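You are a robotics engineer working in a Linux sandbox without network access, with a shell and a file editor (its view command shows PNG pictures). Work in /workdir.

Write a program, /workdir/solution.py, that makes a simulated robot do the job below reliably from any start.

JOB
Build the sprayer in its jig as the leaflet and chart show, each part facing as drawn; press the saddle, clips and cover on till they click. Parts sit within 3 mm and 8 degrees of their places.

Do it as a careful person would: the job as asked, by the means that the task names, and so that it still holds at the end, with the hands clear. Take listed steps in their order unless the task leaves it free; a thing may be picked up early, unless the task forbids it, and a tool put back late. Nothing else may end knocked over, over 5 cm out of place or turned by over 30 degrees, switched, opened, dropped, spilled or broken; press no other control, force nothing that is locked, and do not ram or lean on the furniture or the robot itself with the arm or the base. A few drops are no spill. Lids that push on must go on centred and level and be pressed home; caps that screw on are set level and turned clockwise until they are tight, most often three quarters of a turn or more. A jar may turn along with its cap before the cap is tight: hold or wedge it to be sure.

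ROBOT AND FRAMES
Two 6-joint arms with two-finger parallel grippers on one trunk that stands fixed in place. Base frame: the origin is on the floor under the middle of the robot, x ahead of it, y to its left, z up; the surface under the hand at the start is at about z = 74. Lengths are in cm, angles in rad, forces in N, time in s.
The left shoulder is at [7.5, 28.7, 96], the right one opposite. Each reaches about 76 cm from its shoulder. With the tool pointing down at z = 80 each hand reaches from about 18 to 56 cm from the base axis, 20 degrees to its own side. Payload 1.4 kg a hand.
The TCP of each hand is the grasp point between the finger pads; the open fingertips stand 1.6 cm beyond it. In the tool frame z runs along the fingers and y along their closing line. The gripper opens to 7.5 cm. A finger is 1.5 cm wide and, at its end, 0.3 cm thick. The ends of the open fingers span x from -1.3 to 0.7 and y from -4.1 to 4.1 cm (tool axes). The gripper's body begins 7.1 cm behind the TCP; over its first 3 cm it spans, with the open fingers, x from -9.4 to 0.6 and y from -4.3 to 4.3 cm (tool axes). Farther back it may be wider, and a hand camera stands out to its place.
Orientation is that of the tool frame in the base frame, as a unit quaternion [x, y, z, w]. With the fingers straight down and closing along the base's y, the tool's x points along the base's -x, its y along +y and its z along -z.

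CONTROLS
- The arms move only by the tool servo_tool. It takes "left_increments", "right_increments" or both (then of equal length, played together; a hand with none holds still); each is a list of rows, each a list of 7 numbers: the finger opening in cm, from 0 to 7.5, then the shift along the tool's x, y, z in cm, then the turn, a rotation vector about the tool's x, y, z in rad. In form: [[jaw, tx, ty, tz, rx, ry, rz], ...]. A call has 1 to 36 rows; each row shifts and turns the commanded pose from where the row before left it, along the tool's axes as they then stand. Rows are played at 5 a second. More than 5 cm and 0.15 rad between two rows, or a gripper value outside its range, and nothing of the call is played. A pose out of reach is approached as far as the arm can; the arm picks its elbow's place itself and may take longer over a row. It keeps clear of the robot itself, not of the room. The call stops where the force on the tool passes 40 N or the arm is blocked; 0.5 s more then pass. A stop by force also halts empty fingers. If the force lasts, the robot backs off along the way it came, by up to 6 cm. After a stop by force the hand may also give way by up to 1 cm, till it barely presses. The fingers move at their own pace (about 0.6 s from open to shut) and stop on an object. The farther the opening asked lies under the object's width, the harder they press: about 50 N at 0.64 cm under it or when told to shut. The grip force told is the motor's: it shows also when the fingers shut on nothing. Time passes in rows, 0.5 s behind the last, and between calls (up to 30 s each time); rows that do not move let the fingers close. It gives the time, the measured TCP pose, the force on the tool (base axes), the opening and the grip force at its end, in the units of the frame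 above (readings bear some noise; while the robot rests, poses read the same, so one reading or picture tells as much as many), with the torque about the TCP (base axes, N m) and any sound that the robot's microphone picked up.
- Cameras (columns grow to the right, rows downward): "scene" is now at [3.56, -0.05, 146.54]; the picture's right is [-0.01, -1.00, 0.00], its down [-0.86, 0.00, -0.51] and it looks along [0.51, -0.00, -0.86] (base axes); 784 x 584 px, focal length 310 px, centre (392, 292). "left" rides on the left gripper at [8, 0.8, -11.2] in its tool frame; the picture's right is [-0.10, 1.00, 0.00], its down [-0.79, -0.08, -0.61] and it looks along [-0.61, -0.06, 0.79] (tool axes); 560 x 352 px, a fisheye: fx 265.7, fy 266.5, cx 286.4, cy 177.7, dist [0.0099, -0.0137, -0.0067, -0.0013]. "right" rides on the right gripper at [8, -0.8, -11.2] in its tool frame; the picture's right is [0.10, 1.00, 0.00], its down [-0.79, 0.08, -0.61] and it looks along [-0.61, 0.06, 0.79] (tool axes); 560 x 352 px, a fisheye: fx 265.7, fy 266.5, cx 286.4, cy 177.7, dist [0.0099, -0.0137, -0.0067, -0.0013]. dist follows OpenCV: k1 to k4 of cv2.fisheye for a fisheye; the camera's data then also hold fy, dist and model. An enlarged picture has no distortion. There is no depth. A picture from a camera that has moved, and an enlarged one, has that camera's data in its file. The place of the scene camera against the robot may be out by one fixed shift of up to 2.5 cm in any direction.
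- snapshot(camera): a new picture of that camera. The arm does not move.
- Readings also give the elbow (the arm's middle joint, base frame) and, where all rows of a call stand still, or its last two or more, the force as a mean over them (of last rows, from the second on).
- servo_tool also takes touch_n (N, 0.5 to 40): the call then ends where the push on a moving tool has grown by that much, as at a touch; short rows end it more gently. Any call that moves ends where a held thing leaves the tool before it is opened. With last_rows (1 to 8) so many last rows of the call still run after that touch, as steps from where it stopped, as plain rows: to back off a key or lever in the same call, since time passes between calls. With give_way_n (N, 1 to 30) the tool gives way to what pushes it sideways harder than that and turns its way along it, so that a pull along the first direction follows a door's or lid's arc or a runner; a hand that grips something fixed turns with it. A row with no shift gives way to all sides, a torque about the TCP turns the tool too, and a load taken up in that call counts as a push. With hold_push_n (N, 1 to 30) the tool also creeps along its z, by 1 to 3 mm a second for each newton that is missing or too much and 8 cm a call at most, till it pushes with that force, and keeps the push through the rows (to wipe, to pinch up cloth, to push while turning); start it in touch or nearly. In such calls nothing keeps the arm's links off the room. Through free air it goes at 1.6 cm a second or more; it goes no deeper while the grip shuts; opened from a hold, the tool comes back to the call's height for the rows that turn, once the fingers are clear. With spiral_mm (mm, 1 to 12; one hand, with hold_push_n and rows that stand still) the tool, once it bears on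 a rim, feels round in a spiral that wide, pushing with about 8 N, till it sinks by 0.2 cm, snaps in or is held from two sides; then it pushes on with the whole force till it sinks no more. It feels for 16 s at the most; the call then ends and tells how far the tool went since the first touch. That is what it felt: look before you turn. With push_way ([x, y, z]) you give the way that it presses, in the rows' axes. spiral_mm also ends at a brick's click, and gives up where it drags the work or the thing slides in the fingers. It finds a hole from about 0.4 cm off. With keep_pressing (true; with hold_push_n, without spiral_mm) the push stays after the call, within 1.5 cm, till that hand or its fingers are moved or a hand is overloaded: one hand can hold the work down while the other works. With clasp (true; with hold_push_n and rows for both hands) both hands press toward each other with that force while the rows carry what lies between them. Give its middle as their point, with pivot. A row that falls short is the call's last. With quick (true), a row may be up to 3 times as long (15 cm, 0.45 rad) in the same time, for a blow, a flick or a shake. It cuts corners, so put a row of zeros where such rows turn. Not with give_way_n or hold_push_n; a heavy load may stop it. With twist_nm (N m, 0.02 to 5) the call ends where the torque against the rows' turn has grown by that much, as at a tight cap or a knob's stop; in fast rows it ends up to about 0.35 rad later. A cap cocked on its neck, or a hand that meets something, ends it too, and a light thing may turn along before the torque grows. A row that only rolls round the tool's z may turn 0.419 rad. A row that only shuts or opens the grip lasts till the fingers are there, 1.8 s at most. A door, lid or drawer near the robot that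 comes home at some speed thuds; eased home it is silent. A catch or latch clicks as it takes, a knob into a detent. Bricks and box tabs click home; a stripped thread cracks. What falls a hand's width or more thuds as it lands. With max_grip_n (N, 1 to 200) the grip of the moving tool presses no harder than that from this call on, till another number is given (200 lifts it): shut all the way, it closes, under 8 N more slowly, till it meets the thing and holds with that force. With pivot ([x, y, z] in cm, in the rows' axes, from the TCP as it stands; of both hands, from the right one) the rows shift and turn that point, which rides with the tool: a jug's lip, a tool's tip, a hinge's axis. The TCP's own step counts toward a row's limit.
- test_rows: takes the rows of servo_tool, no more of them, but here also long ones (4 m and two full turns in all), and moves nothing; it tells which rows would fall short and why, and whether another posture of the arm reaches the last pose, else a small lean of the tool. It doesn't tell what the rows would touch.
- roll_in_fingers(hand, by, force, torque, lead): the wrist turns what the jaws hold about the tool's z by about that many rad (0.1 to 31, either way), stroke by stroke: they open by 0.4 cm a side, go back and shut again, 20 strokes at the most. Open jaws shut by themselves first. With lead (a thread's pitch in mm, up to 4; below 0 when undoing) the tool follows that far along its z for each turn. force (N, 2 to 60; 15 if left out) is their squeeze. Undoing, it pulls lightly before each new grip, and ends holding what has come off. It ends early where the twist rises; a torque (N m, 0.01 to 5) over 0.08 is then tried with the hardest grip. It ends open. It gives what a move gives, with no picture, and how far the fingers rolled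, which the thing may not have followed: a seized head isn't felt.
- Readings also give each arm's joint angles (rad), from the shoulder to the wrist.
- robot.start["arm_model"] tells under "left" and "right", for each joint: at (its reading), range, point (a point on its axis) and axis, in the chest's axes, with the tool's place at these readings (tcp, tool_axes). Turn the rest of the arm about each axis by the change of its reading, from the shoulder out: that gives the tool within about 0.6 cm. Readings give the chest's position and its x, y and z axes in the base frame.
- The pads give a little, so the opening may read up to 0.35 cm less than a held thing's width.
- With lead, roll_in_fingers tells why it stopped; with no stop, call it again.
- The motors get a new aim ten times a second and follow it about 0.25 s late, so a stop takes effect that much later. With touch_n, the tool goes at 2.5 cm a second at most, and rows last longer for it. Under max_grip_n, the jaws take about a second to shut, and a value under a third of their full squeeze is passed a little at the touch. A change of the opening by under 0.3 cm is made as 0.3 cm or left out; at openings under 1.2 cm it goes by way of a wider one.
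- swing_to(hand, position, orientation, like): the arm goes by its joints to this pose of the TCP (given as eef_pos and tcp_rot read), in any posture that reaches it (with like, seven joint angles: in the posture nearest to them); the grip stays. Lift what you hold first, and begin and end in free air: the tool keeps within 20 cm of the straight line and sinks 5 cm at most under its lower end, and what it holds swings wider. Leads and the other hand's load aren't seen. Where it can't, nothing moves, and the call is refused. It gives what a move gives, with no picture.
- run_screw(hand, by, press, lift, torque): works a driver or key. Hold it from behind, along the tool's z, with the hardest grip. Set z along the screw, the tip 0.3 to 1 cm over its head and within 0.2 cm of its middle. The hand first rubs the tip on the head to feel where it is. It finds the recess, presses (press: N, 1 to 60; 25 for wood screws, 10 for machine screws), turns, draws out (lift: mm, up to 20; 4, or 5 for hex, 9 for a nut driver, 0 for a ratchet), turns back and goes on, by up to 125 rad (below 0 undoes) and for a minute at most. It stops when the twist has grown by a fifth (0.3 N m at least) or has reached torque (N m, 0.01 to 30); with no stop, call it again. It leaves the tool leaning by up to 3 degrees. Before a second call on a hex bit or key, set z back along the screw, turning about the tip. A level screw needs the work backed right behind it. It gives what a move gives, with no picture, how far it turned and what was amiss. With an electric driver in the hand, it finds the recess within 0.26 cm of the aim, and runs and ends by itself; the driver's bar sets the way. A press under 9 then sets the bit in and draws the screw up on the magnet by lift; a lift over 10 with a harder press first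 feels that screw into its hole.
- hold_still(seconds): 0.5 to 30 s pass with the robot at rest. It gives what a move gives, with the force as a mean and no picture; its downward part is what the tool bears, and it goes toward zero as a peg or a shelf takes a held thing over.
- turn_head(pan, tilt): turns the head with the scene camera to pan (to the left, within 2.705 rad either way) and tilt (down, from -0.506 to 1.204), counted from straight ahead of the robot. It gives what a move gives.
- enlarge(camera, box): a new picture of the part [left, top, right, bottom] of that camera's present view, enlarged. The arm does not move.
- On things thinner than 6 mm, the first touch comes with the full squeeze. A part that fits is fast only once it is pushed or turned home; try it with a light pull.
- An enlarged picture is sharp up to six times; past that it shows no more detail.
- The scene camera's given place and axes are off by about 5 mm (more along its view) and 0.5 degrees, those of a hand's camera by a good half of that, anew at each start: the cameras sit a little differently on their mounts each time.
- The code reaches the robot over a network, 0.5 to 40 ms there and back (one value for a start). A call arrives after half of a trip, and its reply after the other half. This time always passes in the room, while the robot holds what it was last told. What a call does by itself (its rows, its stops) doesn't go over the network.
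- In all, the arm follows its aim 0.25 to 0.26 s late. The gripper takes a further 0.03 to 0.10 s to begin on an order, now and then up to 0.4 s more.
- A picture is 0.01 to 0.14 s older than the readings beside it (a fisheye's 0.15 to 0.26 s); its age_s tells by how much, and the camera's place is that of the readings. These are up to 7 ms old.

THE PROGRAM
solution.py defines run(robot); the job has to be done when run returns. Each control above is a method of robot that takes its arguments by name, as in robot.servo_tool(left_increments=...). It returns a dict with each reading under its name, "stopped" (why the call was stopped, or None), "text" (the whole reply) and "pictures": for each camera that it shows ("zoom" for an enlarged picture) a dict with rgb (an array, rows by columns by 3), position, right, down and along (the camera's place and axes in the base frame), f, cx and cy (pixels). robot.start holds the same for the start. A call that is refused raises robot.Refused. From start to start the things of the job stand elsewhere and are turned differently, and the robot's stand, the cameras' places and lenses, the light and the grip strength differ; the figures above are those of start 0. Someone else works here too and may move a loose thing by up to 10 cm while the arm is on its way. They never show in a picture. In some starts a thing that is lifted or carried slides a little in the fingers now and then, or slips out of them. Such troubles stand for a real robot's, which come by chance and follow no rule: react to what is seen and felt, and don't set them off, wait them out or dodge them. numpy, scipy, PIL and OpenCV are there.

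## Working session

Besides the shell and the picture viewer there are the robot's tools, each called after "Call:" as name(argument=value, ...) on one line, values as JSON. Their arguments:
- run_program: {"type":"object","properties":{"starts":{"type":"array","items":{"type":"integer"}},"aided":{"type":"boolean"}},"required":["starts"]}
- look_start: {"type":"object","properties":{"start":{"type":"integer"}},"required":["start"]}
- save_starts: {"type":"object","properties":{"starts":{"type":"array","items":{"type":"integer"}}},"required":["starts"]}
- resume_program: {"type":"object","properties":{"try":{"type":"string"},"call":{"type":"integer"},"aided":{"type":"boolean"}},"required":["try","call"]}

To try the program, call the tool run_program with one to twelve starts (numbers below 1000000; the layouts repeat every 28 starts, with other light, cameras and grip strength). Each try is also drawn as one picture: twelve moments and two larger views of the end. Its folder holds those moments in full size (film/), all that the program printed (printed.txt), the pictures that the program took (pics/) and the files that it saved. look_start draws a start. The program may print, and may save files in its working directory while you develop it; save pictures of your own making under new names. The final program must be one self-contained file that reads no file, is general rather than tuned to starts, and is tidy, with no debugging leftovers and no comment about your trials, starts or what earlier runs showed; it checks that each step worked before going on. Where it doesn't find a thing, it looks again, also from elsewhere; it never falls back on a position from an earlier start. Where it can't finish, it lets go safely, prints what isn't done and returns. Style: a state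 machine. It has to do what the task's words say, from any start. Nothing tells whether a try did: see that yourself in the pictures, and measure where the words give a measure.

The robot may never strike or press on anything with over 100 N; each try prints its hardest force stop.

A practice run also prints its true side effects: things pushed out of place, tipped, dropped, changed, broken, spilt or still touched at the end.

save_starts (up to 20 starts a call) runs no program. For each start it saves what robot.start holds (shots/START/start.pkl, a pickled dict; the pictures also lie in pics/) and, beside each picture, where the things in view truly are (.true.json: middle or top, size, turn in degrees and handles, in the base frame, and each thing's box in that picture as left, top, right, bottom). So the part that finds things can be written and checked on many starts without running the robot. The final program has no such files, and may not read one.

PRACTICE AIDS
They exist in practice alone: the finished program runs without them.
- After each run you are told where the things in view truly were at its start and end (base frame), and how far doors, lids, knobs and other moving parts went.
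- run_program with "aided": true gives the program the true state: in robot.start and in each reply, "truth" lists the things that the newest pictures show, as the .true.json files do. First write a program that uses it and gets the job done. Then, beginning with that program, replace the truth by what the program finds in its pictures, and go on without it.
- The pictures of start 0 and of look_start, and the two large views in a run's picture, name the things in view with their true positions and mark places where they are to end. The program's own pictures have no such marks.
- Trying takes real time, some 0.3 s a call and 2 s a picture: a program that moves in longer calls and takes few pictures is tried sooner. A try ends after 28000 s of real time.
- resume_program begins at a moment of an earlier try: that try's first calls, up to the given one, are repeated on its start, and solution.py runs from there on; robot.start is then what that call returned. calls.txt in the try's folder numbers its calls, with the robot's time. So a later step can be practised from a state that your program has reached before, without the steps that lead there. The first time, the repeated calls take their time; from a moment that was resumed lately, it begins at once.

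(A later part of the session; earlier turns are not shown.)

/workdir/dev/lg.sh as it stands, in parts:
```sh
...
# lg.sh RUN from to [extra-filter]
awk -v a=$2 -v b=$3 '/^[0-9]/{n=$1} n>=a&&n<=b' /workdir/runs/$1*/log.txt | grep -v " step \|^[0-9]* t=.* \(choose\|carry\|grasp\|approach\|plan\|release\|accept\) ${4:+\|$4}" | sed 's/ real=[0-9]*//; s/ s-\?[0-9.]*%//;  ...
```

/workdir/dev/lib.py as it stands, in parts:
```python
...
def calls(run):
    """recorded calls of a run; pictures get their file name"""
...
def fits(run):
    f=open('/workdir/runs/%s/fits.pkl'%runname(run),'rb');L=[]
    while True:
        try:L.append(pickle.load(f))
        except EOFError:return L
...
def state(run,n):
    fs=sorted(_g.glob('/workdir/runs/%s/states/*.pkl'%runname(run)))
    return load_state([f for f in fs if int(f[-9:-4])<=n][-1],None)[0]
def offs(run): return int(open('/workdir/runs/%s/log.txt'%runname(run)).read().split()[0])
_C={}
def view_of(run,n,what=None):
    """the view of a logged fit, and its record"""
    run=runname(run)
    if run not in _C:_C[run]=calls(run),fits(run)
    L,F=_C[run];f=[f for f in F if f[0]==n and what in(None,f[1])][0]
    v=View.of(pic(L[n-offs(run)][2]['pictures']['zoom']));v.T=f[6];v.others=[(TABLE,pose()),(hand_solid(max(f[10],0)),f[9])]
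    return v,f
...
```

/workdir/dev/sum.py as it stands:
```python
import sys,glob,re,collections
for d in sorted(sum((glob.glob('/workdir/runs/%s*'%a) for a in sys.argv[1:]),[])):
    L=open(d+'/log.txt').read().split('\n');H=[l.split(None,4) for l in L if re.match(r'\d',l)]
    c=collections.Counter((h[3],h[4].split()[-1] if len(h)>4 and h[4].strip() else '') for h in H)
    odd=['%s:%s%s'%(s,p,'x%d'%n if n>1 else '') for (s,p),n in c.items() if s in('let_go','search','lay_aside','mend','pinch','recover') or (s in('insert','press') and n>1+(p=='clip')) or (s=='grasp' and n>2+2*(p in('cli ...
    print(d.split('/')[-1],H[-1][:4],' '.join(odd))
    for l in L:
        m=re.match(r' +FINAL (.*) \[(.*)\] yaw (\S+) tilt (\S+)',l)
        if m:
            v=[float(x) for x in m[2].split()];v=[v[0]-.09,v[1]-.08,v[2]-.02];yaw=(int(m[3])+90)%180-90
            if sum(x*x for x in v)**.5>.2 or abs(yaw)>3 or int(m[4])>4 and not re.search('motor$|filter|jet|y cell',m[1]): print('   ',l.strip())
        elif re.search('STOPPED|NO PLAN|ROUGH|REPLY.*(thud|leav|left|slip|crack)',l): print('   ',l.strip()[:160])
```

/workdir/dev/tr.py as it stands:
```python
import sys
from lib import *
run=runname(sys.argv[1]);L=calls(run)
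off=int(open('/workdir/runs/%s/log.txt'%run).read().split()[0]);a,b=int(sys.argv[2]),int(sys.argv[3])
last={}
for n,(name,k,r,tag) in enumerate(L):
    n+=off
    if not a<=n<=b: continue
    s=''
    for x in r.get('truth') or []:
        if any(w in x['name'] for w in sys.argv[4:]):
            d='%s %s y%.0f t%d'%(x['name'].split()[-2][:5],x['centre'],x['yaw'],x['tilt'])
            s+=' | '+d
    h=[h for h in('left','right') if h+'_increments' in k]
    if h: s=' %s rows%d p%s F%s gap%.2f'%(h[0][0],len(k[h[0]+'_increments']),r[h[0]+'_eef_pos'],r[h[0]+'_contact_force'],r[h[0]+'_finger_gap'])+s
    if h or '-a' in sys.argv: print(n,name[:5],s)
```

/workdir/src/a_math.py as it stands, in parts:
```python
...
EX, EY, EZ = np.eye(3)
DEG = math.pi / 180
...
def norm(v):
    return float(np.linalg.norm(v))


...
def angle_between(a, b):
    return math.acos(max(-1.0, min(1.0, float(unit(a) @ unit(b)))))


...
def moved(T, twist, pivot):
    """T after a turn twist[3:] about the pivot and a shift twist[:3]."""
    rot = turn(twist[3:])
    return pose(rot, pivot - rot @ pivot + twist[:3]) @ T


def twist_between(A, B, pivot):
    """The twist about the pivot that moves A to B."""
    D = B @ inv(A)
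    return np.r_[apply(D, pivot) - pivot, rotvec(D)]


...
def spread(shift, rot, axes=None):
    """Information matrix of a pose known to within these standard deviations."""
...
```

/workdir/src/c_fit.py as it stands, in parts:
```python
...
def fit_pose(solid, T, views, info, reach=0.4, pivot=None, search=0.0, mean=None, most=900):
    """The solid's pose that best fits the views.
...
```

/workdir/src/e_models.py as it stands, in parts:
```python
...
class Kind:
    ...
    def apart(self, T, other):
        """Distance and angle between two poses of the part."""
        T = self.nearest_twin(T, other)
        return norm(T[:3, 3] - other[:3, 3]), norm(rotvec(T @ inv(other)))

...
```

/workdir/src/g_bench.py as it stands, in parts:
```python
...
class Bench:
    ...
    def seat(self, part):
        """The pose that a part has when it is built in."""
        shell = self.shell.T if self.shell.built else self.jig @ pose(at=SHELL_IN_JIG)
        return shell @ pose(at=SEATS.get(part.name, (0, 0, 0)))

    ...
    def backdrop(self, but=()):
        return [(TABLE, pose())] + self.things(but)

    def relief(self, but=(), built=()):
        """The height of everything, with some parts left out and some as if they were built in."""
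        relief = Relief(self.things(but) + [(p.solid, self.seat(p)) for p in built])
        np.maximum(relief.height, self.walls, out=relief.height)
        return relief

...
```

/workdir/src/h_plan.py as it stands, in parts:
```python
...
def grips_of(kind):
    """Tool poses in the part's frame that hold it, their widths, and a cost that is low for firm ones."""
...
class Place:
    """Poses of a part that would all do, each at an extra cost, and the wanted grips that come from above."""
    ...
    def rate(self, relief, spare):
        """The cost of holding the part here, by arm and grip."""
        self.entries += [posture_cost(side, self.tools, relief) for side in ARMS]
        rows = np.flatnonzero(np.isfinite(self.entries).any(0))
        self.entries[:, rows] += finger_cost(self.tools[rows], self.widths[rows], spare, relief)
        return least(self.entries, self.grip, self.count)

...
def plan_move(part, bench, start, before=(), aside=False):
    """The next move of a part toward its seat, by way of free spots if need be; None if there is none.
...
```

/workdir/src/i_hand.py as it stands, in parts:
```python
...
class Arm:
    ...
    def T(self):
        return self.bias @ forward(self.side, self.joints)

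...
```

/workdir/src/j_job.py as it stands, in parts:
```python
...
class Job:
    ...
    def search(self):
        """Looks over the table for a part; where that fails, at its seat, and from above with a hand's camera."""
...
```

```bash
cd /workdir/dev; cat > p1.py <<'E'
from lib import *
import lib
for run,n in(('029_start40',372),('029_start40',424)):
    j=state(run,n+1) ;p=j.part;b=j.bench
    print(n,p.kind.apart(p.T,b.seat(p)),p.measured)
    for sp in(.4,.3,.22,.15):
        src=Place(p.kind,p.T@p.kind.twins);c=src.rate(b.relief([p]),sp)+grips_of(p.kind).cost
        t=time.time();m=plan_move(p,b,c,())
        print(sp,np.isfinite(c).sum(),c.min(),m and (m.side,m.width,m.stop,m.cost),round(time.time()-t))
E
grep -n "def state" -A8 lib.py | cut -c1-200; python3 p1.py
```

```text
88:def state(run,n):
89-    fs=sorted(_g.glob('/workdir/runs/%s/states/*.pkl'%runname(run)))
90-    return load_state([f for f in fs if int(f[-9:-4])<=n][-1],None)[0]
91-def offs(run): return int(open('/workdir/runs/%s/log.txt'%runname(run)).read().split()[0])
92-_C={}
93-def view_of(run,n,what=None):
94-    """the view of a logged fit, and its record"""
95-    run=runname(run)
96-    if run not in _C:_C[run]=calls(run),fits(run)
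372 (0.13892541512846765, 0.4000623103395021) True
0.4 0 inf None 0
0.3 0 inf None 0
0.22 0 inf None 0
0.15 0 inf None 0
424 (0.08931840900542441, 0.5577612728608844) True
0.4 0 inf None 0
0.3 0 inf None 0
0.22 0 inf None 0
0.15 0 inf None 0
```

```bash
cd /workdir/dev; python3 sum.py 029 | cut -c1-250; for r in 029_start15 029_start18 029_start19; do echo == $r; awk '/^[0-9]/{s=$0} s~/clip/{print}' ../runs/$r/log.txt | grep -E "^[0-9].* (mend|lay_aside|insert|press|let_go)|inserted|CHECK|TRUTH|->|SLID" | sed 's/ real=[0-9]*//; s/^  */ /' | cut -c1-140 | head -34; done
```

```text
029_start0 ['1010', 't=1428', 'real=2107', 'finish'] recover:motor search:motor search:jet insert:boardx4 insert:clipx3 mend:clipx2 insert:saddlex2 lay_aside:saddle
    REPLY 229.40 stopped in row 6 (left hand): the held thing left the tool; the commanded pose is now the measured one [] ['stopped in row 6 (left hand): the held 
    STOPPED Stopped('stopped in row 6 (left hand): the held thing left the tool; the commanded pose is now the measured one') gap 0.00 [-0.10 -0.60 0.60]
    REPLY 1290.40 stopped in row 10 (left hand): the arm was blocked (hand on something outside); the commanded pose is now the measured one ['heard'] ['heard: snap
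029_start15 ['1052', 't=1500', 'real=2157', 'finish'] insert:boardx4 grasp:clipx6 insert:clipx4 mend:clipx2 grasp:saddlex3 press:saddlex3 mend:cover
    REPLY 1044.40 stopped in row 10 (left hand): the arm was blocked (hand on something outside); the commanded pose is now the measured one ['heard'] ['heard: snap
    REPLY 1161.10 stopped in row 9 (left hand): the arm was blocked (hand on something outside); the commanded pose is now the measured one ['heard'] ['heard: snap'
    REPLY 1320.80 stopped in row 11 (left hand): the arm was blocked (hand on something outside); the commanded pose is now the measured one [] ['stopped in row 11 
    REPLY 1353.60 stopped in row 11 (left hand): the arm was blocked (hand on something outside); the commanded pose is now the measured one [] ['stopped in row 11 
    REPLY 1390.00 stopped in row 12 (left hand): the arm was blocked (hand on something outside); the commanded pose is now the measured one [] ['stopped in row 12 
029_start17 ['505', 't=918', 'real=1228', 'finish'] search:jetx6
029_start18 ['1189', 't=1617', 'real=2404', 'finish'] grasp:saddlex3 search:saddle insert:boardx3 insert:switchx2 lay_aside:switch grasp:clipx5 insert:clipx4 mend:clip lay_aside:clip
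    REPLY 1464.00 stopped in row 10 (left hand): the arm was blocked (hand on something outside); the commanded pose is now the measured one ['heard'] ['heard: snap
    REPLY 1585.20 stopped in row 9 (left hand): the arm was blocked (hand on something outside); the commanded pose is now the measured one [] ['stopped in row 9 (l
    REPLY 1605.50 stopped in row 10 (left hand): the arm was blocked (hand on something outside); the commanded pose is now the measured one ['heard'] ['heard: snap
029_start19 ['1150', 't=1574', 'real=2352', 'finish'] grasp:clipx8 insert:boardx3 search:clip insert:clipx6 mend:clipx3 press:clipx4 lay_aside:clipx2 mend:saddle press:saddlex2
    FINAL brass jet [-0.070 -0.035 -0.064] yaw 0 tilt 45
029_start32 ['1113', 't=1561', 'real=2262', 'finish'] grasp:boardx5 insert:boardx5 mend:board grasp:switchx4 grasp:clipx8 recover:clip search:clip insert:clipx3 mend:clip grasp:saddlex3 mend:cover
    FINAL lamp board [-0.10 0.22 0.03] yaw 0 tilt 0
    REPLY 996.10 stopped in row 9 (right hand): the held thing left the tool; the commanded pose is now the measured one [] ['stopped in row 9 (right hand): the hel
    STOPPED Stopped('stopped in row 9 (right hand): the held thing left the tool; the commanded pose is now the measured one') gap 0.00 [0.20 0.00 -0.10]
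    REPLY 1455.80 stopped in row 10 (left hand): the arm was blocked (hand on something outside); the commanded pose is now the measured one ['heard'] ['heard: snap
029_start34 ['984', 't=1414', 'real=2096', 'finish'] search:saddle search:jet insert:boardx4 grasp:clipx5
    L w3.0 c1.7 [24.44 5.02 76.24] t21 az112 r0 sl10.1 -> [28.02 9.03 76.23] t21 az-158 r0 sl16.2 table ROUGH
    FINAL brass jet [0.20 0.07 -0.06] yaw 6 tilt 24
    R w2.0 c1.8 [25.99 -34.37 76.75] t21 az-150 r0 sl22.5 -> [29.99 -7.98 76.53] t21 az-75 r0 sl13.5 table ROUGH
029_start40 ['673', 't=1013', 'real=1358', 'finish'] grasp:jetx8 mend:jetx13 let_go:jetx6 recover:jetx4 pinch:jetx2 search:jet press:jetx3
    R w2.4 c5.1 [58.65 -2.17 79.93] t33 az15 r0 sl2.8 -> [36.67 3.77 76.93] t33 az15 r0 sl15.6 table ROUGH
    L w2.4 c5.9 [58.51 -1.87 79.82] t42 az0 r0 sl2.9 -> [36.66 3.34 76.85] t42 az30 r0 sl15.6 table ROUGH
    REPLY 599.40 stopped in row 1 (left hand): the held thing left the tool; the commanded pose is now the measured one [] ['stopped in row 1 (left hand): the held 
    STOPPED Stopped('stopped in row 1 (left hand): the held thing left the tool; the commanded pose is now the measured one') gap 0.00 [-0.10 1.20 0.80]
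    R w2.4 c4.9 [58.69 -2.25 80.09] t33 az15 r0 sl2.8 -> [36.67 3.76 77.08] t33 az15 r0 sl15.6 table ROUGH
    STOPPED Stopped('stopped in row 3 (right hand): the force on the tool passed its limit at 40 N (the readings are from after the stop); the commanded pose is now
    R w2.4 c6.7 [58.71 -2.27 80.10] t33 az15 r0 sl2.8 -> [36.67 3.75 77.08] t33 az15 r0 sl15.6 table ROUGH
    R w2.3 c4.5 [58.78 -2.47 79.94] t33 az22 r0 sl3.0 -> [36.72 3.56 76.93] t33 az22 r0 sl16.4 table ROUGH
    STOPPED Stopped(None) gap 3.09 [5.20 4.00 -2.70]
    STOPPED Stopped(None) gap 6.00 [-4.30 -3.70 -2.10]
    R w2.4 c6.4 [58.67 -2.09 80.12] t33 az7 r0 sl2.3 -> [36.71 3.60 77.08] t33 az22 r0 sl16.4 table ROUGH
    R w2.3 c6.5 [58.78 -2.57 80.11] t33 az30 r0 sl3.1 -> [36.79 3.40 77.08] t33 az30 r0 sl16.9 table ROUGH
    L w2.4 c6.7 [58.50 -2.10 79.85] t45 az7 r0 sl2.6 -> [36.72 3.17 76.81] t45 az37 r0 sl13.4 table ROUGH
029_start42 ['963', 't=1354', 'real=1965', 'finish'] insert:boardx3 insert:clipx3 mend:clip insert:saddlex2 lay_aside:saddle
    FINAL brass jet [-0.10 0.07 -0.06] yaw 0 tilt 23
== 029_start15
 R w2.7 c9.1 [38.35 -39.93 76.12] t0 az-70 r0 sl15.6 -> [45.83 -41.30 76.92] t0 az-120 r0 sl10.6 table
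 TRUTH far cell clip [-11.07 -45.57 -3.12] yaw 66 tilt 90
 R w2.7 c4.6 [45.65 -41.92 76.93] t37 az65 r0 sl10.9 -> [56.88 4.81 79.64] t53 az-0 r0 sl5.5 seat
588 t=826 insert far cell clip
 inserted rise 0.00 [-0.35 0.03 -0.04]
 TRUTH far cell clip [0.14 0.03 0.18] yaw 183 tilt 22
 CHECK far cell clip 0.18 21.11
602 t=844 mend far cell clip
 L w2.7 c4.5 [57.14 4.76 79.72] t51 az3 r1 sl10.3 -> [57.51 4.81 79.92] t30 az-0 r0 sl3.2 seat
625 t=877 insert far cell clip
 inserted rise 0.04 [0.03 -0.06 0.58]
 inserted rise 0.04 [0.17 -0.11 0.61]
 inserted rise 0.04 [-0.29 0.05 0.52]
 inserted rise 0.04 [-0.01 0.08 0.56]
 inserted rise 0.04 [-0.02 -0.13 0.57]
 inserted rise 0.04 [0.32 -0.11 0.67]
 inserted rise 0.04 [-0.51 0.06 0.41]
 TRUTH far cell clip [0.04 0.13 0.18] yaw 180 tilt 21
 CHECK far cell clip 0.16 20.92
705 t=983 mend far cell clip
 L w2.7 c4.5 [57.07 4.85 79.70] t51 az-0 r0 sl10.9 -> [57.51 4.81 79.92] t30 az-0 r0 sl3.2 seat
726 t=1010 insert far cell clip
 inserted rise 0.00 [-0.03 -0.01 0.12]
 TRUTH far cell clip [0.14 0.03 0.18] yaw 179 tilt 0
 CHECK far cell clip 0.12 1.72
741 t=1029 press far cell clip
 TRUTH far cell clip [0.039 0.030 -0.017] yaw 181 tilt 0
 CHECK far cell clip 0.01 1.05
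 R w2.7 c10.1 [56.13 -54.59 75.87] t45 az-56 r0 sl9.7 -> [41.30 0.70 76.44] t34 az-45 r0 sl5.0 table
 TRUTH near cell clip [3.05 0.03 -0.02] yaw 181 tilt 0
 L w2.7 c2.1 [41.31 0.61 76.44] t23 az-44 r0 sl12.6 -> [54.69 4.81 79.97] t23 az-0 r0 sl2.8 seat
810 t=1131 insert near cell clip
 inserted rise 0.00 [0.02 -0.01 0.11]
 TRUTH near cell clip [0.15 -0.02 0.18] yaw 180 tilt 0
== 029_start18
 R w2.7 c7.3 [33.67 -26.92 76.17] t38 az-68 r0 sl24.9 -> [52.30 13.87 79.76] t53 az-1 r0 sl1.5 seat
 SLID 0.24 0.91
732 t=1003 insert far cell clip
 inserted rise 0.00 [-0.22 -0.03 0.14]
 TRUTH far cell clip [0.07 -0.04 0.18] yaw 180 tilt 0
 CHECK far cell clip 0.14 0.91
749 t=1029 press far cell clip
 TRUTH far cell clip [0.070 0.061 -0.017] yaw 180 tilt 0
 CHECK far cell clip 0.01 0.68
 L w2.7 c9.2 [35.24 -3.53 76.12] t0 az-40 r0 sl7.4 -> [41.00 28.00 76.93] t0 az-105 r0 sl18.8 table
 TRUTH near cell clip [3.08 0.06 -0.02] yaw 180 tilt 0
 L w2.7 c4.9 [40.86 26.93 77.04] t37 az78 r0 sl16.2 -> [49.30 13.90 79.76] t53 az-1 r0 sl22.7 seat
811 t=1114 insert near cell clip
 inserted rise 0.00 [-0.15 -0.07 0.23]
 TRUTH near cell clip [0.38 0.06 0.28] yaw 180 tilt 26
 CHECK near cell clip 0.37 26.57
829 t=1137 mend near cell clip
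 L w2.7 c2.9 [50.35 13.86 79.98] t34 az-2 r1 sl15.2 -> [50.68 13.89 79.97] t8 az-1 r0 sl4.2 seat
854 t=1168 insert near cell clip
 inserted rise 0.00 [-0.01 0.01 0.80]
 inserted rise 0.00 [0.24 -0.04 0.82]
 inserted rise 0.00 [-0.29 0.05 0.50]
 inserted rise 0.00 [-0.00 0.16 0.78]
 inserted rise 0.00 [-0.26 0.00 0.50]
 inserted rise 0.00 [0.45 -0.10 0.79]
 inserted rise 0.00 [-0.31 0.03 0.48]
927 t=1250 lay_aside near cell clip
 L w2.7 c6.5 [50.48 13.94 83.39] t8 az0 r0 sl3.7 -> [38.15 0.15 76.46] t7 az-135 r0 sl9.5 table
 TRUTH near cell clip [3.18 0.06 -0.02] yaw 180 tilt 0
 L w2.7 c2.7 [36.96 -0.84 76.44] t22 az44 r0 sl9.5 -> [49.88 13.89 80.03] t23 az-1 r0 sl11.0 seat
962 t=1298 insert near cell clip
 inserted rise 0.00 [0.23 -0.02 0.64]
 inserted rise 0.00 [0.16 0.06 0.63]
 inserted rise 0.00 [-0.37 0.06 0.36]
== 029_start19
 L w2.7 c10.7 [50.75 7.09 77.03] t7 az-35 r0 sl1.8 -> [34.04 29.16 76.83] t8 az75 r0 sl24.8 table
 TRUTH near cell clip [-12.45 -25.44 -1.62] yaw 90 tilt 90
 L w2.7 c9.1 [33.73 -2.68 76.12] t0 az0 r0 sl9.8 -> [42.70 -0.17 77.12] t0 az-150 r0 sl4.1 table
 L w2.7 c9.1 [33.49 -2.94 76.12] t0 az-22 r0 sl10.8 -> [43.00 0.00 77.12] t0 az-135 r0 sl6.0 table
 TRUTH far cell clip [-5.23 -14.24 -2.92] yaw 44 tilt 90
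 L w2.7 c4.8 [41.96 -0.78 76.96] t37 az44 r0 sl4.6 -> [47.24 14.63 79.91] t53 az0 r0 sl24.8 seat
597 t=851 insert far cell clip
 inserted rise 0.00 [-0.27 0.05 -0.12]
 TRUTH far cell clip [0.27 0.16 0.18] yaw 180 tilt 23
 CHECK far cell clip 0.07 7.24
612 t=869 mend far cell clip
612 t=869 press far cell clip
 TRUTH far cell clip [0.27 0.06 0.18] yaw 180 tilt 23
 CHECK far cell clip 0.25 23.19
627 t=893 mend far cell clip
 L w2.7 c2.4 [48.05 14.66 80.01] t23 az0 r0 sl13.2 -> [48.44 14.63 79.91] t0 az-51 r0 sl3.7 seat
656 t=926 insert far cell clip
 inserted rise 0.00 [-0.05 0.01 0.16]
 TRUTH far cell clip [0.17 0.06 0.18] yaw 180 tilt 0
 CHECK far cell clip 0.13 0.76
670 t=943 press far cell clip
 TRUTH far cell clip [0.17 0.06 -0.02] yaw 179 tilt 0
 CHECK far cell clip 0.01 0.61
 L w2.7 c5.0 [33.58 27.77 76.99] t38 az75 r0 sl23.4 -> [43.86 14.62 79.75] t53 az0 r0 sl27.8 seat
708 t=1000 insert near cell clip
 inserted rise 0.00 [0.09 -0.07 0.22]
 TRUTH near cell clip [0.18 0.06 0.18] yaw 179 tilt 22
 CHECK near cell clip 0.14 4.73
726 t=1023 press near cell clip
 TRUTH near cell clip [0.08 0.06 0.18] yaw 180 tilt 20
 CHECK near cell clip 0.19 20.14
746 t=1049 mend near cell clip
 L w2.7 c2.3 [44.95 14.55 80.00] t20 az0 r0 sl14.7 -> [45.44 14.63 79.90] t0 az-51 r0 sl6.5 seat
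772 t=1076 insert near cell clip
```

```bash
cd /workdir/dev; cat > h1.py <<'E'
from lib import *
import lib,sys,re
for run in sys.argv[1:]:
    F=fits(run);L=calls(run);o=offs(run);out=[];last=None
    for i,f in enumerate(F):
        if f[1]!='held' or not re.search('clip|saddle',f[2]): continue
        j=state(run,f[0]);v=view_of(run,f[0],'held')[0];v.others=j.bench.backdrop([j.part])+v.others[-1:]
        H=f[9];T=f[4];tcp=H[:3,3];S=j.part.solid
        a=fit_pose(S,T,[v],spread((.12,.03,.12),(.01,.015,.01),H),0.3,tcp)
        bs=[fit_pose(S,moved(T,np.r_[0,0,0,an*H[:3,1]],tcp),[v],spread((.4,.03,.4),(.01,.15,.01),H),0.35,tcp,.6) for an in(0,-.25,.25)]
        b=max(bs,key=lambda x:x.score)
        d=twist_between(T,b.T,T[:3,3])[3:]@H[:3,1]/DEG
        tr=[x for x in L[f[0]-o][2].get('truth') or [] if norm(np.array(x['centre'])-T[:3,3])<3.5 and x['name'].split()[-1]==f[2].split()[-1]]
        tr=min(tr,key=lambda x:norm(np.array(x['centre'])-T[:3,3]))['tilt'] if tr else -1
        tl=lambda T:angle_between(T[:3,2],EZ)/DEG
        R=(f[0],a.score,b.score,d,tr,tl(T),tl(b.T))
        out.append(R)
        if abs(d)>4 or abs(tr-tl(T))>6 and tr>=0: print(run[-9:],f[2][-6:],'%d s %.2f %.2f d %.0f true %d tight %.0f loose %.0f'%R)
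    a=np.array(out);a=a[a[:,4]>=0];print(run,len(a),'err tight',np.percentile(abs(a[:,4]-a[:,5]),[50,90]),'loose',np.percentile(abs(a[:,4]-a[:,6]),[50,90]))
    lib._C.clear()
E
python3 h1.py 029_start15 029_start42 > /tmp/o1 & python3 h1.py 029_start18 029_start0 > /tmp/o2; wait; cat /tmp/o1 /tmp/o2
```

```text
9_start15 l clip 580 s 0.52 0.53 d -7 true 0 tight 0 loose 7
9_start15 l clip 586 s 0.65 0.72 d 6 true 0 tight 0 loose 6
9_start15 l clip 593 s 0.57 0.72 d -23 true 23 tight 1 loose 23
9_start15 l clip 614 s 0.44 0.51 d -12 true 33 tight 22 loose 34
9_start15 l clip 616 s 0.47 0.82 d -13 true 12 tight 1 loose 12
9_start15 l clip 619 s 0.48 0.72 d -12 true 13 tight 2 loose 13
9_start15 l clip 625 s 0.43 0.66 d -13 true 12 tight 1 loose 13
9_start15 l clip 631 s 0.44 0.66 d -15 true 15 tight 0 loose 16
9_start15 l clip 642 s 0.43 0.62 d -15 true 15 tight 1 loose 16
9_start15 l clip 652 s 0.41 0.61 d -16 true 15 tight 1 loose 16
9_start15 l clip 665 s 0.45 0.68 d -17 true 16 tight 0 loose 17
9_start15 l clip 676 s 0.43 0.69 d -17 true 17 tight 0 loose 17
9_start15 l clip 685 s 0.41 0.62 d -17 true 16 tight 0 loose 17
9_start15 l clip 696 s 0.37 0.67 d -22 true 21 tight 0 loose 22
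9_start15 l clip 775 s 0.43 0.53 d 10 true 90 tight 92 loose 82
9_start15 l clip 803 s 0.62 0.64 d -4 true 0 tight 0 loose 5
029_start15 35 err tight [ 0.566 15.837] loose [0.745 3.819]
9_start42 l clip 608 s 0.43 0.56 d 0 true 22 tight 2 loose 1
9_start42 saddle 740 s 0.79 0.84 d 10 true 90 tight 90 loose 80
9_start42 saddle 742 s 0.75 0.80 d 8 true 1 tight 0 loose 8
9_start42 saddle 759 s 0.70 0.72 d 11 true 1 tight 0 loose 12
9_start42 saddle 816 s 0.66 0.65 d -4 true 4 tight 1 loose 3
9_start42 saddle 835 s 0.67 0.77 d -5 true 7 tight 3 loose 8
029_start42 29 err tight [0.637 2.917] loose [0.555 7.463]
9_start18 l clip 725 s 0.57 0.55 d 5 true 1 tight 1 loose 5
9_start18 l clip 820 s 0.48 0.57 d -21 true 27 tight 5 loose 25
9_start18 l clip 979 s 0.49 0.55 d -4 true 3 tight 1 loose 5
9_start18 l clip 987 s 0.46 0.54 d -4 true 3 tight 1 loose 4
9_start18 saddle 1030 s 0.61 0.82 d 13 true 90 tight 91 loose 78
029_start18 35 err tight [0.824 2.558] loose [0.76  2.348]
29_start0 l clip 604 s 0.75 0.83 d 3 true 88 tight 98 loose 101
29_start0 l clip 606 s 0.41 0.62 d -16 true 17 tight 2 loose 18
29_start0 l clip 613 s 0.58 0.69 d -13 true 14 tight 1 loose 13
29_start0 l clip 624 s 0.60 0.67 d -17 true 15 tight 2 loose 15
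29_start0 l clip 678 s 0.35 0.45 d -16 true 13 tight 1 loose 15
29_start0 saddle 763 s 0.39 0.59 d 10 true 82 tight 91 loose 81
29_start0 saddle 765 s 0.76 0.99 d 11 true 8 tight 1 loose 10
29_start0 saddle 770 s 0.81 1.00 d -1 true 9 tight 0 loose 1
29_start0 saddle 776 s 0.77 0.99 d -1 true 11 tight 1 loose 0
29_start0 saddle 786 s 0.75 0.86 d 11 true 12 tight 1 loose 11
29_start0 saddle 797 s 0.75 1.00 d 11 true 13 tight 0 loose 11
29_start0 saddle 810 s 0.74 0.93 d 11 true 13 tight 1 loose 12
29_start0 saddle 819 s 0.73 0.94 d 11 true 14 tight 1 loose 12
29_start0 saddle 833 s 0.71 0.95 d 11 true 14 tight 1 loose 12
29_start0 saddle 845 s 0.69 0.93 d -1 true 21 tight 0 loose 1
29_start0 saddle 849 s 0.49 0.82 d 12 true 10 tight 11 loose 2
029_start0 30 err tight [ 4.367 13.378] loose [1.236 8.629]
```

```bash
cd /workdir/dev; awk '/^[0-9]/{s=$0} s~/saddle/{print}' ../runs/029_start15/log.txt | grep -v " base \| step \| held \|^[0-9].*\(choose\|carry\|approach\|plan\)" | sed 's/ real=[0-9]*//; s/^  */ /' | cut -c1-150 | tail -48; grep -n "heard" ../runs/029_start15/log.txt | cut -c1-60,150-
```

```text
 897 sight 0.64 [-0.048 -0.043 0.036] [0.60 0.10 -0.10]  s-0.1%
 reach [-0.032 -0.015 0.042] [0.80 0.10 -0.10] open 1.80
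901 t=1264 grasp motor saddle
 gap 1.15 1.20 F [-0.60 0.90 0.60]
905 t=1272 align motor saddle
 align [0.03 0.12 -1.15] [0.31 0.74 0.69]
 align [-0.06 0.00 -0.26] [0.32 0.04 0.06]
914 t=1279 insert motor saddle
 push [-0.018 0.028 0.081] [-1.10 1.50 2.60]
 inserted rise 0.00 [-0.05 -0.04 0.15]
922 t=1290 release motor saddle
 released 2.04 [-0.071 0.019 0.080]
 TRUTH motor saddle [0.10 0.06 0.14] yaw 1 tilt 0
926 t=1296 check motor saddle
 931 placed0 0.78 [0.01 0.03 0.16] [-0.30 -0.50 0.90] n363 s-1.3%
 CHECK motor saddle 0.16 1.07
931 t=1302 press motor saddle
 press left [65.48 3.92 81.42] t35 az-23 r34 sl3.0
 touch [0.05 0.03 0.20] [-1.20 0.30 -0.10]
 push [-0.53 0.00 1.54] [-1.90 0.10 3.70] 0
 REPLY 1320.80 stopped in row 11 (left hand): the arm was blocked (hand on something outside); the commanded pose is now the measured one [] ['stopped
 TRUTH motor saddle [0.10 0.06 0.14] yaw 1 tilt 0
944 t=1326 check motor saddle
 TRAVEL MISS [-1.51 0.73 -2.55]
 950 placed0 0.80 [-0.01 -0.01 0.15] [-0.30 -0.20 -1.30] n380 s-1.2%
 CHECK motor saddle 0.16 1.30
950 t=1336 press motor saddle
 press left [65.47 3.88 81.41] t35 az-23 r34 sl3.0
 touch [0.14 -0.06 0.41] [-1.50 -0.20 0.40]
 push [-0.42 -0.15 1.54] [1.30 -1.10 4.50] 0
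 REPLY 1353.60 stopped in row 11 (left hand): the arm was blocked (hand on something outside); the commanded pose is now the measured one [] ['stopped
 TRUTH motor saddle [0.00 0.06 0.24] yaw 1 tilt 5
962 t=1359 check motor saddle
 TRAVEL MISS [-1.52 0.84 -2.51]
 968 placed0 0.74 [0.02 -0.00 0.16] [0.00 -0.30 0.90] n384 s-1.3%
 CHECK motor saddle 0.16 0.94
968 t=1368 press motor saddle
 press left [65.50 3.88 81.41] t35 az-23 r34 sl3.0
 touch [0.01 -0.06 0.12] [0.10 0.00 1.00]
 push [-0.53 -0.06 1.46] [0.70 -1.30 6.20] 0
 REPLY 1390.00 stopped in row 12 (left hand): the arm was blocked (hand on something outside); the commanded pose is now the measured one [] ['stopped
 TRUTH motor saddle [0.10 0.06 0.24] yaw 1 tilt 5
984 t=1395 check motor saddle
 TRAVEL MISS [-1.87 0.73 -3.08]
 990 placed0 0.75 [0.01 -0.01 0.14] [-0.40 -0.00 0.50] n374 s-1.3%
 CHECK motor saddle 0.14 0.64
990 t=1405 accept motor saddle
 FINAL motor saddle [0.12 0.06 0.14] yaw 0 tilt 0
651:    REPLY 1044.40 stopped in row 10 (left hand): the armard'] ['heard: snap', 'stopped in row 10 (left hand): the arm was blocked (hand on something outside); the commanded pose is now the measured one']
718:    REPLY 1161.10 stopped in row 9 (left hand): the arm rd'] ['heard: snap', 'stopped in row 9 (left hand): the arm was blocked (hand on something outside); the commanded pose is now the measured one']
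900:    REPLY 1488.60 stopped in row 10 (right hand): the areard'] ['heard: snap', 'stopped in row 10 (right hand): the arm was blocked (hand on something outside); the commanded pose is now the measured one']
```

```bash
cd /workdir/dev; python3 tr.py 029_start15 936 944 saddle | cut -c1-170; python3 - <<'E'
from lib import *
L=calls('029_start15')
for n in (939,940,941,942):
    nm,k,r,t=L[n]
    if 'left_increments' in k:
        a=np.array(k['left_increments']);print(n,len(a),a[:,1:4].sum(0),a[:,4:].sum(0),r['stopped'],r['left_joint angles'],r['left_contact_force'])
E
for r in ../runs/029_* ../runs/027_*; do grep -A7 "^ *press [lr]" $r/log.txt | grep -v " base " | awk -v r=$(basename $r) '/press [lr]/{p=$0;getline;t=$0;getline;a=$0;getline;b=$0; s=(b~/snap/)?"SNAP":((b~/blocked/)?"blocked":"?"); sub(/^ */,"",p); print r, p, s}' ; done | awk '{print}' | sed 's/_start/_/' | cut -c1-90 | awk '$NF!="SNAP" || NR%4==0' | head -50
```

```text
936 servo  l rows5 p[66.44, 2.91, 82.81] F[-1.4, 1.1, 0.0] gap0.41 | motor [67.0, 3.6, 78.7] y-89 t0
937 servo  l rows2 p[66.73, 2.97, 82.91] F[-4.7, 2.0, 0.5] gap0.41 | motor [67.0, 3.6, 78.7] y-89 t0
938 servo  l rows5 p[66.72, 2.94, 82.69] F[-1.2, 0.3, -0.1] gap0.41 | motor [67.0, 3.6, 78.7] y-89 t0
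939 servo  l rows10 p[66.72, 3.02, 82.4] F[-1.9, 0.1, 3.7] gap0.38 | motor [67.0, 3.7, 78.7] y-91 t4
940 servo  l rows12 p[67.48, 2.58, 82.45] F[-6.7, 3.7, 7.1] gap0.36 | motor [66.9, 3.6, 78.7] y-91 t4
941 servo  l rows4 p[67.53, 2.68, 82.53] F[-2.2, 0.8, 2.4] gap0.38 | motor [66.9, 3.6, 78.7] y-91 t4
942 servo  l rows2 p[66.86, 2.94, 82.49] F[-5.4, 3.2, 2.8] gap0.38 | motor [66.8, 3.7, 78.7] y-88 t3
943 servo  l rows6 p[65.49, 3.61, 82.64] F[-1.3, 1.0, 0.1] gap0.41 | motor [66.9, 3.6, 78.7] y-89 t0
944 servo  l rows3 p[65.74, 3.61, 82.88] F[0.1, -0.2, 0.6] gap4.01 | motor [66.9, 3.6, 78.7] y-91 t0
939 10 [-1.274  3.649  1.812] [-0.102 -0.045  0.01 ] None [0.356, 1.152, 0.0, 0.902, 0.428, 1.58, 1.854] [-1.9, 0.1, 3.7]
940 12 [-5.96  20.277 11.289] [-0.618 -0.248  0.098] stopped in row 11 (left hand): the arm was blocked (hand on something outside); the commanded pose is now the measured one [0.356, 1.162, 0.0, 0.918, 0.353, 1.567, 1.859] [-6.7, 3.7, 7.1]
941 4 [0. 0. 0.] [0. 0. 0.] None [0.354, 1.164, 0.0, 0.908, 0.361, 1.569, 1.859] [-2.2, 0.8, 2.4]
942 2 [-0.224  1.239 -0.129] [-0.054 -0.018  0.011] None [0.356, 1.159, 0.0, 0.888, 0.433, 1.576, 1.852] [-5.4, 3.2, 2.8]
029_0 press right [52.36 -3.05 81.76] t20 az45 r0 sl2.9 SNAP
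029_15 press left [65.48 3.92 81.42] t35 az-23 r34 sl3.0 blocked
029_15 press left [65.47 3.88 81.41] t35 az-23 r34 sl3.0 blocked
029_15 press left [65.50 3.88 81.41] t35 az-23 r34 sl3.0 blocked
029_18 press left [50.83 13.80 81.17] t15 az-105 r0 sl5.1 SNAP
029_18 press left [57.48 7.46 81.59] t25 az-24 r0 sl2.7 blocked
029_19 press left [48.36 14.80 81.02] t15 az75 r0 sl7.4 ?
029_19 press left [45.28 14.69 80.99] t15 az75 r0 sl10.1 ?
029_19 press left [56.37 14.45 81.46] t15 az-17 r7 sl2.4 ?
029_32 press left [51.20 14.03 81.18] t15 az-105 r0 sl4.8 SNAP
029_34 press right [40.33 5.10 81.18] t10 az60 r0 sl3.4 SNAP
029_40 press right [59.58 -2.25 80.49] t35 az27 r9 sl3.1 ?
029_40 press right [59.49 -2.22 80.50] t35 az27 r9 sl3.2 ?
029_40 press right [59.50 -2.22 80.50] t35 az27 r9 sl3.2 ?
029_42 press left [56.28 20.38 81.46] t15 az15 r0 sl3.2 SNAP
027_11 press left [52.29 6.18 81.11] t22 az-92 r1 sl2.5 ?
027_11 press left [58.70 9.34 81.21] t15 az-22 r14 sl3.5 ?
027_11 press left [55.63 9.31 81.20] t25 az-75 r0 sl2.7 ?
027_11 press left [65.96 8.15 81.44] t30 az-20 r29 sl2.3 ?
027_11 press left [65.95 8.12 81.44] t30 az-20 r29 sl2.3 ?
027_11 press left [65.99 8.11 81.44] t30 az-20 r29 sl2.3 ?
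027_11 press left [61.88 2.76 81.74] t40 az-15 r0 sl2.8 ?
027_11 press right [65.65 -4.75 82.27] t45 az23 r0 sl2.3 ?
027_11 press left [66.10 7.37 82.63] t30 az-20 r29 sl1.8 ?
027_11 press left [52.40 5.75 81.83] t15 az-28 r0 sl2.2 ?
027_11 press left [62.30 3.01 81.64] t25 az-26 r24 sl1.7 ?
027_11 press right [65.70 -4.63 82.15] t45 az23 r0 sl2.2 ?
027_11 press left [65.98 7.49 82.39] t30 az-20 r29 sl2.0 ?
027_11 press left [52.31 5.66 81.57] t15 az-28 r0 sl2.3 ?
027_11 press left [62.08 2.52 81.71] t25 az-26 r24 sl1.7 ?
027_11 press right [65.71 -4.65 82.13] t45 az23 r0 sl2.2 ?
027_11 press left [66.01 7.47 82.46] t30 az-20 r29 sl1.9 ?
027_11 press left [52.33 5.68 81.76] t15 az-28 r0 sl2.2 ?
027_13 press right [57.27 -6.89 80.51] t28 az71 r8 sl2.8 ?
027_13 press right [57.25 -6.71 80.51] t25 az24 r6 sl2.9 ?
027_13 press left [49.30 10.41 81.21] t15 az-105 r0 sl5.4 ?
027_13 press left [46.29 10.35 81.21] t15 az-105 r0 sl8.1 ?
027_13 press left [57.06 9.78 81.48] t20 az-15 r0 sl1.8 ?
027_13 press left [53.19 3.97 81.85] t20 az-45 r0 sl2.6 ?
027_5 press left [48.09 11.10 81.19] t15 az-105 r0 sl6.7 ?
027_5 press left [45.07 11.02 81.18] t15 az-105 r0 sl9.4 ?
027_5 press left [55.86 10.61 81.47] t20 az15 r0 sl2.5 ?
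027_5 press left [52.14 4.68 81.60] t15 az-29 r0 sl2.0 ?
027_7 press left [49.10 13.78 81.19] t15 az75 r0 sl6.3 ?
027_7 press left [46.09 13.84 81.19] t15 az75 r0 sl9.0 ?
027_7 press left [56.78 12.76 81.48] t20 az0 r0 sl2.9 ?
027_7 press left [52.84 7.06 81.62] t15 az-26 r0 sl2.4 ?
027_8 press left [49.01 13.39 81.20] t15 az75 r0 sl6.2 ?
027_8 press left [46.03 13.49 81.17] t15 az75 r0 sl8.9 ?
027_8 press left [56.68 12.31 81.44] t20 az0 r0 sl2.9 ?
```

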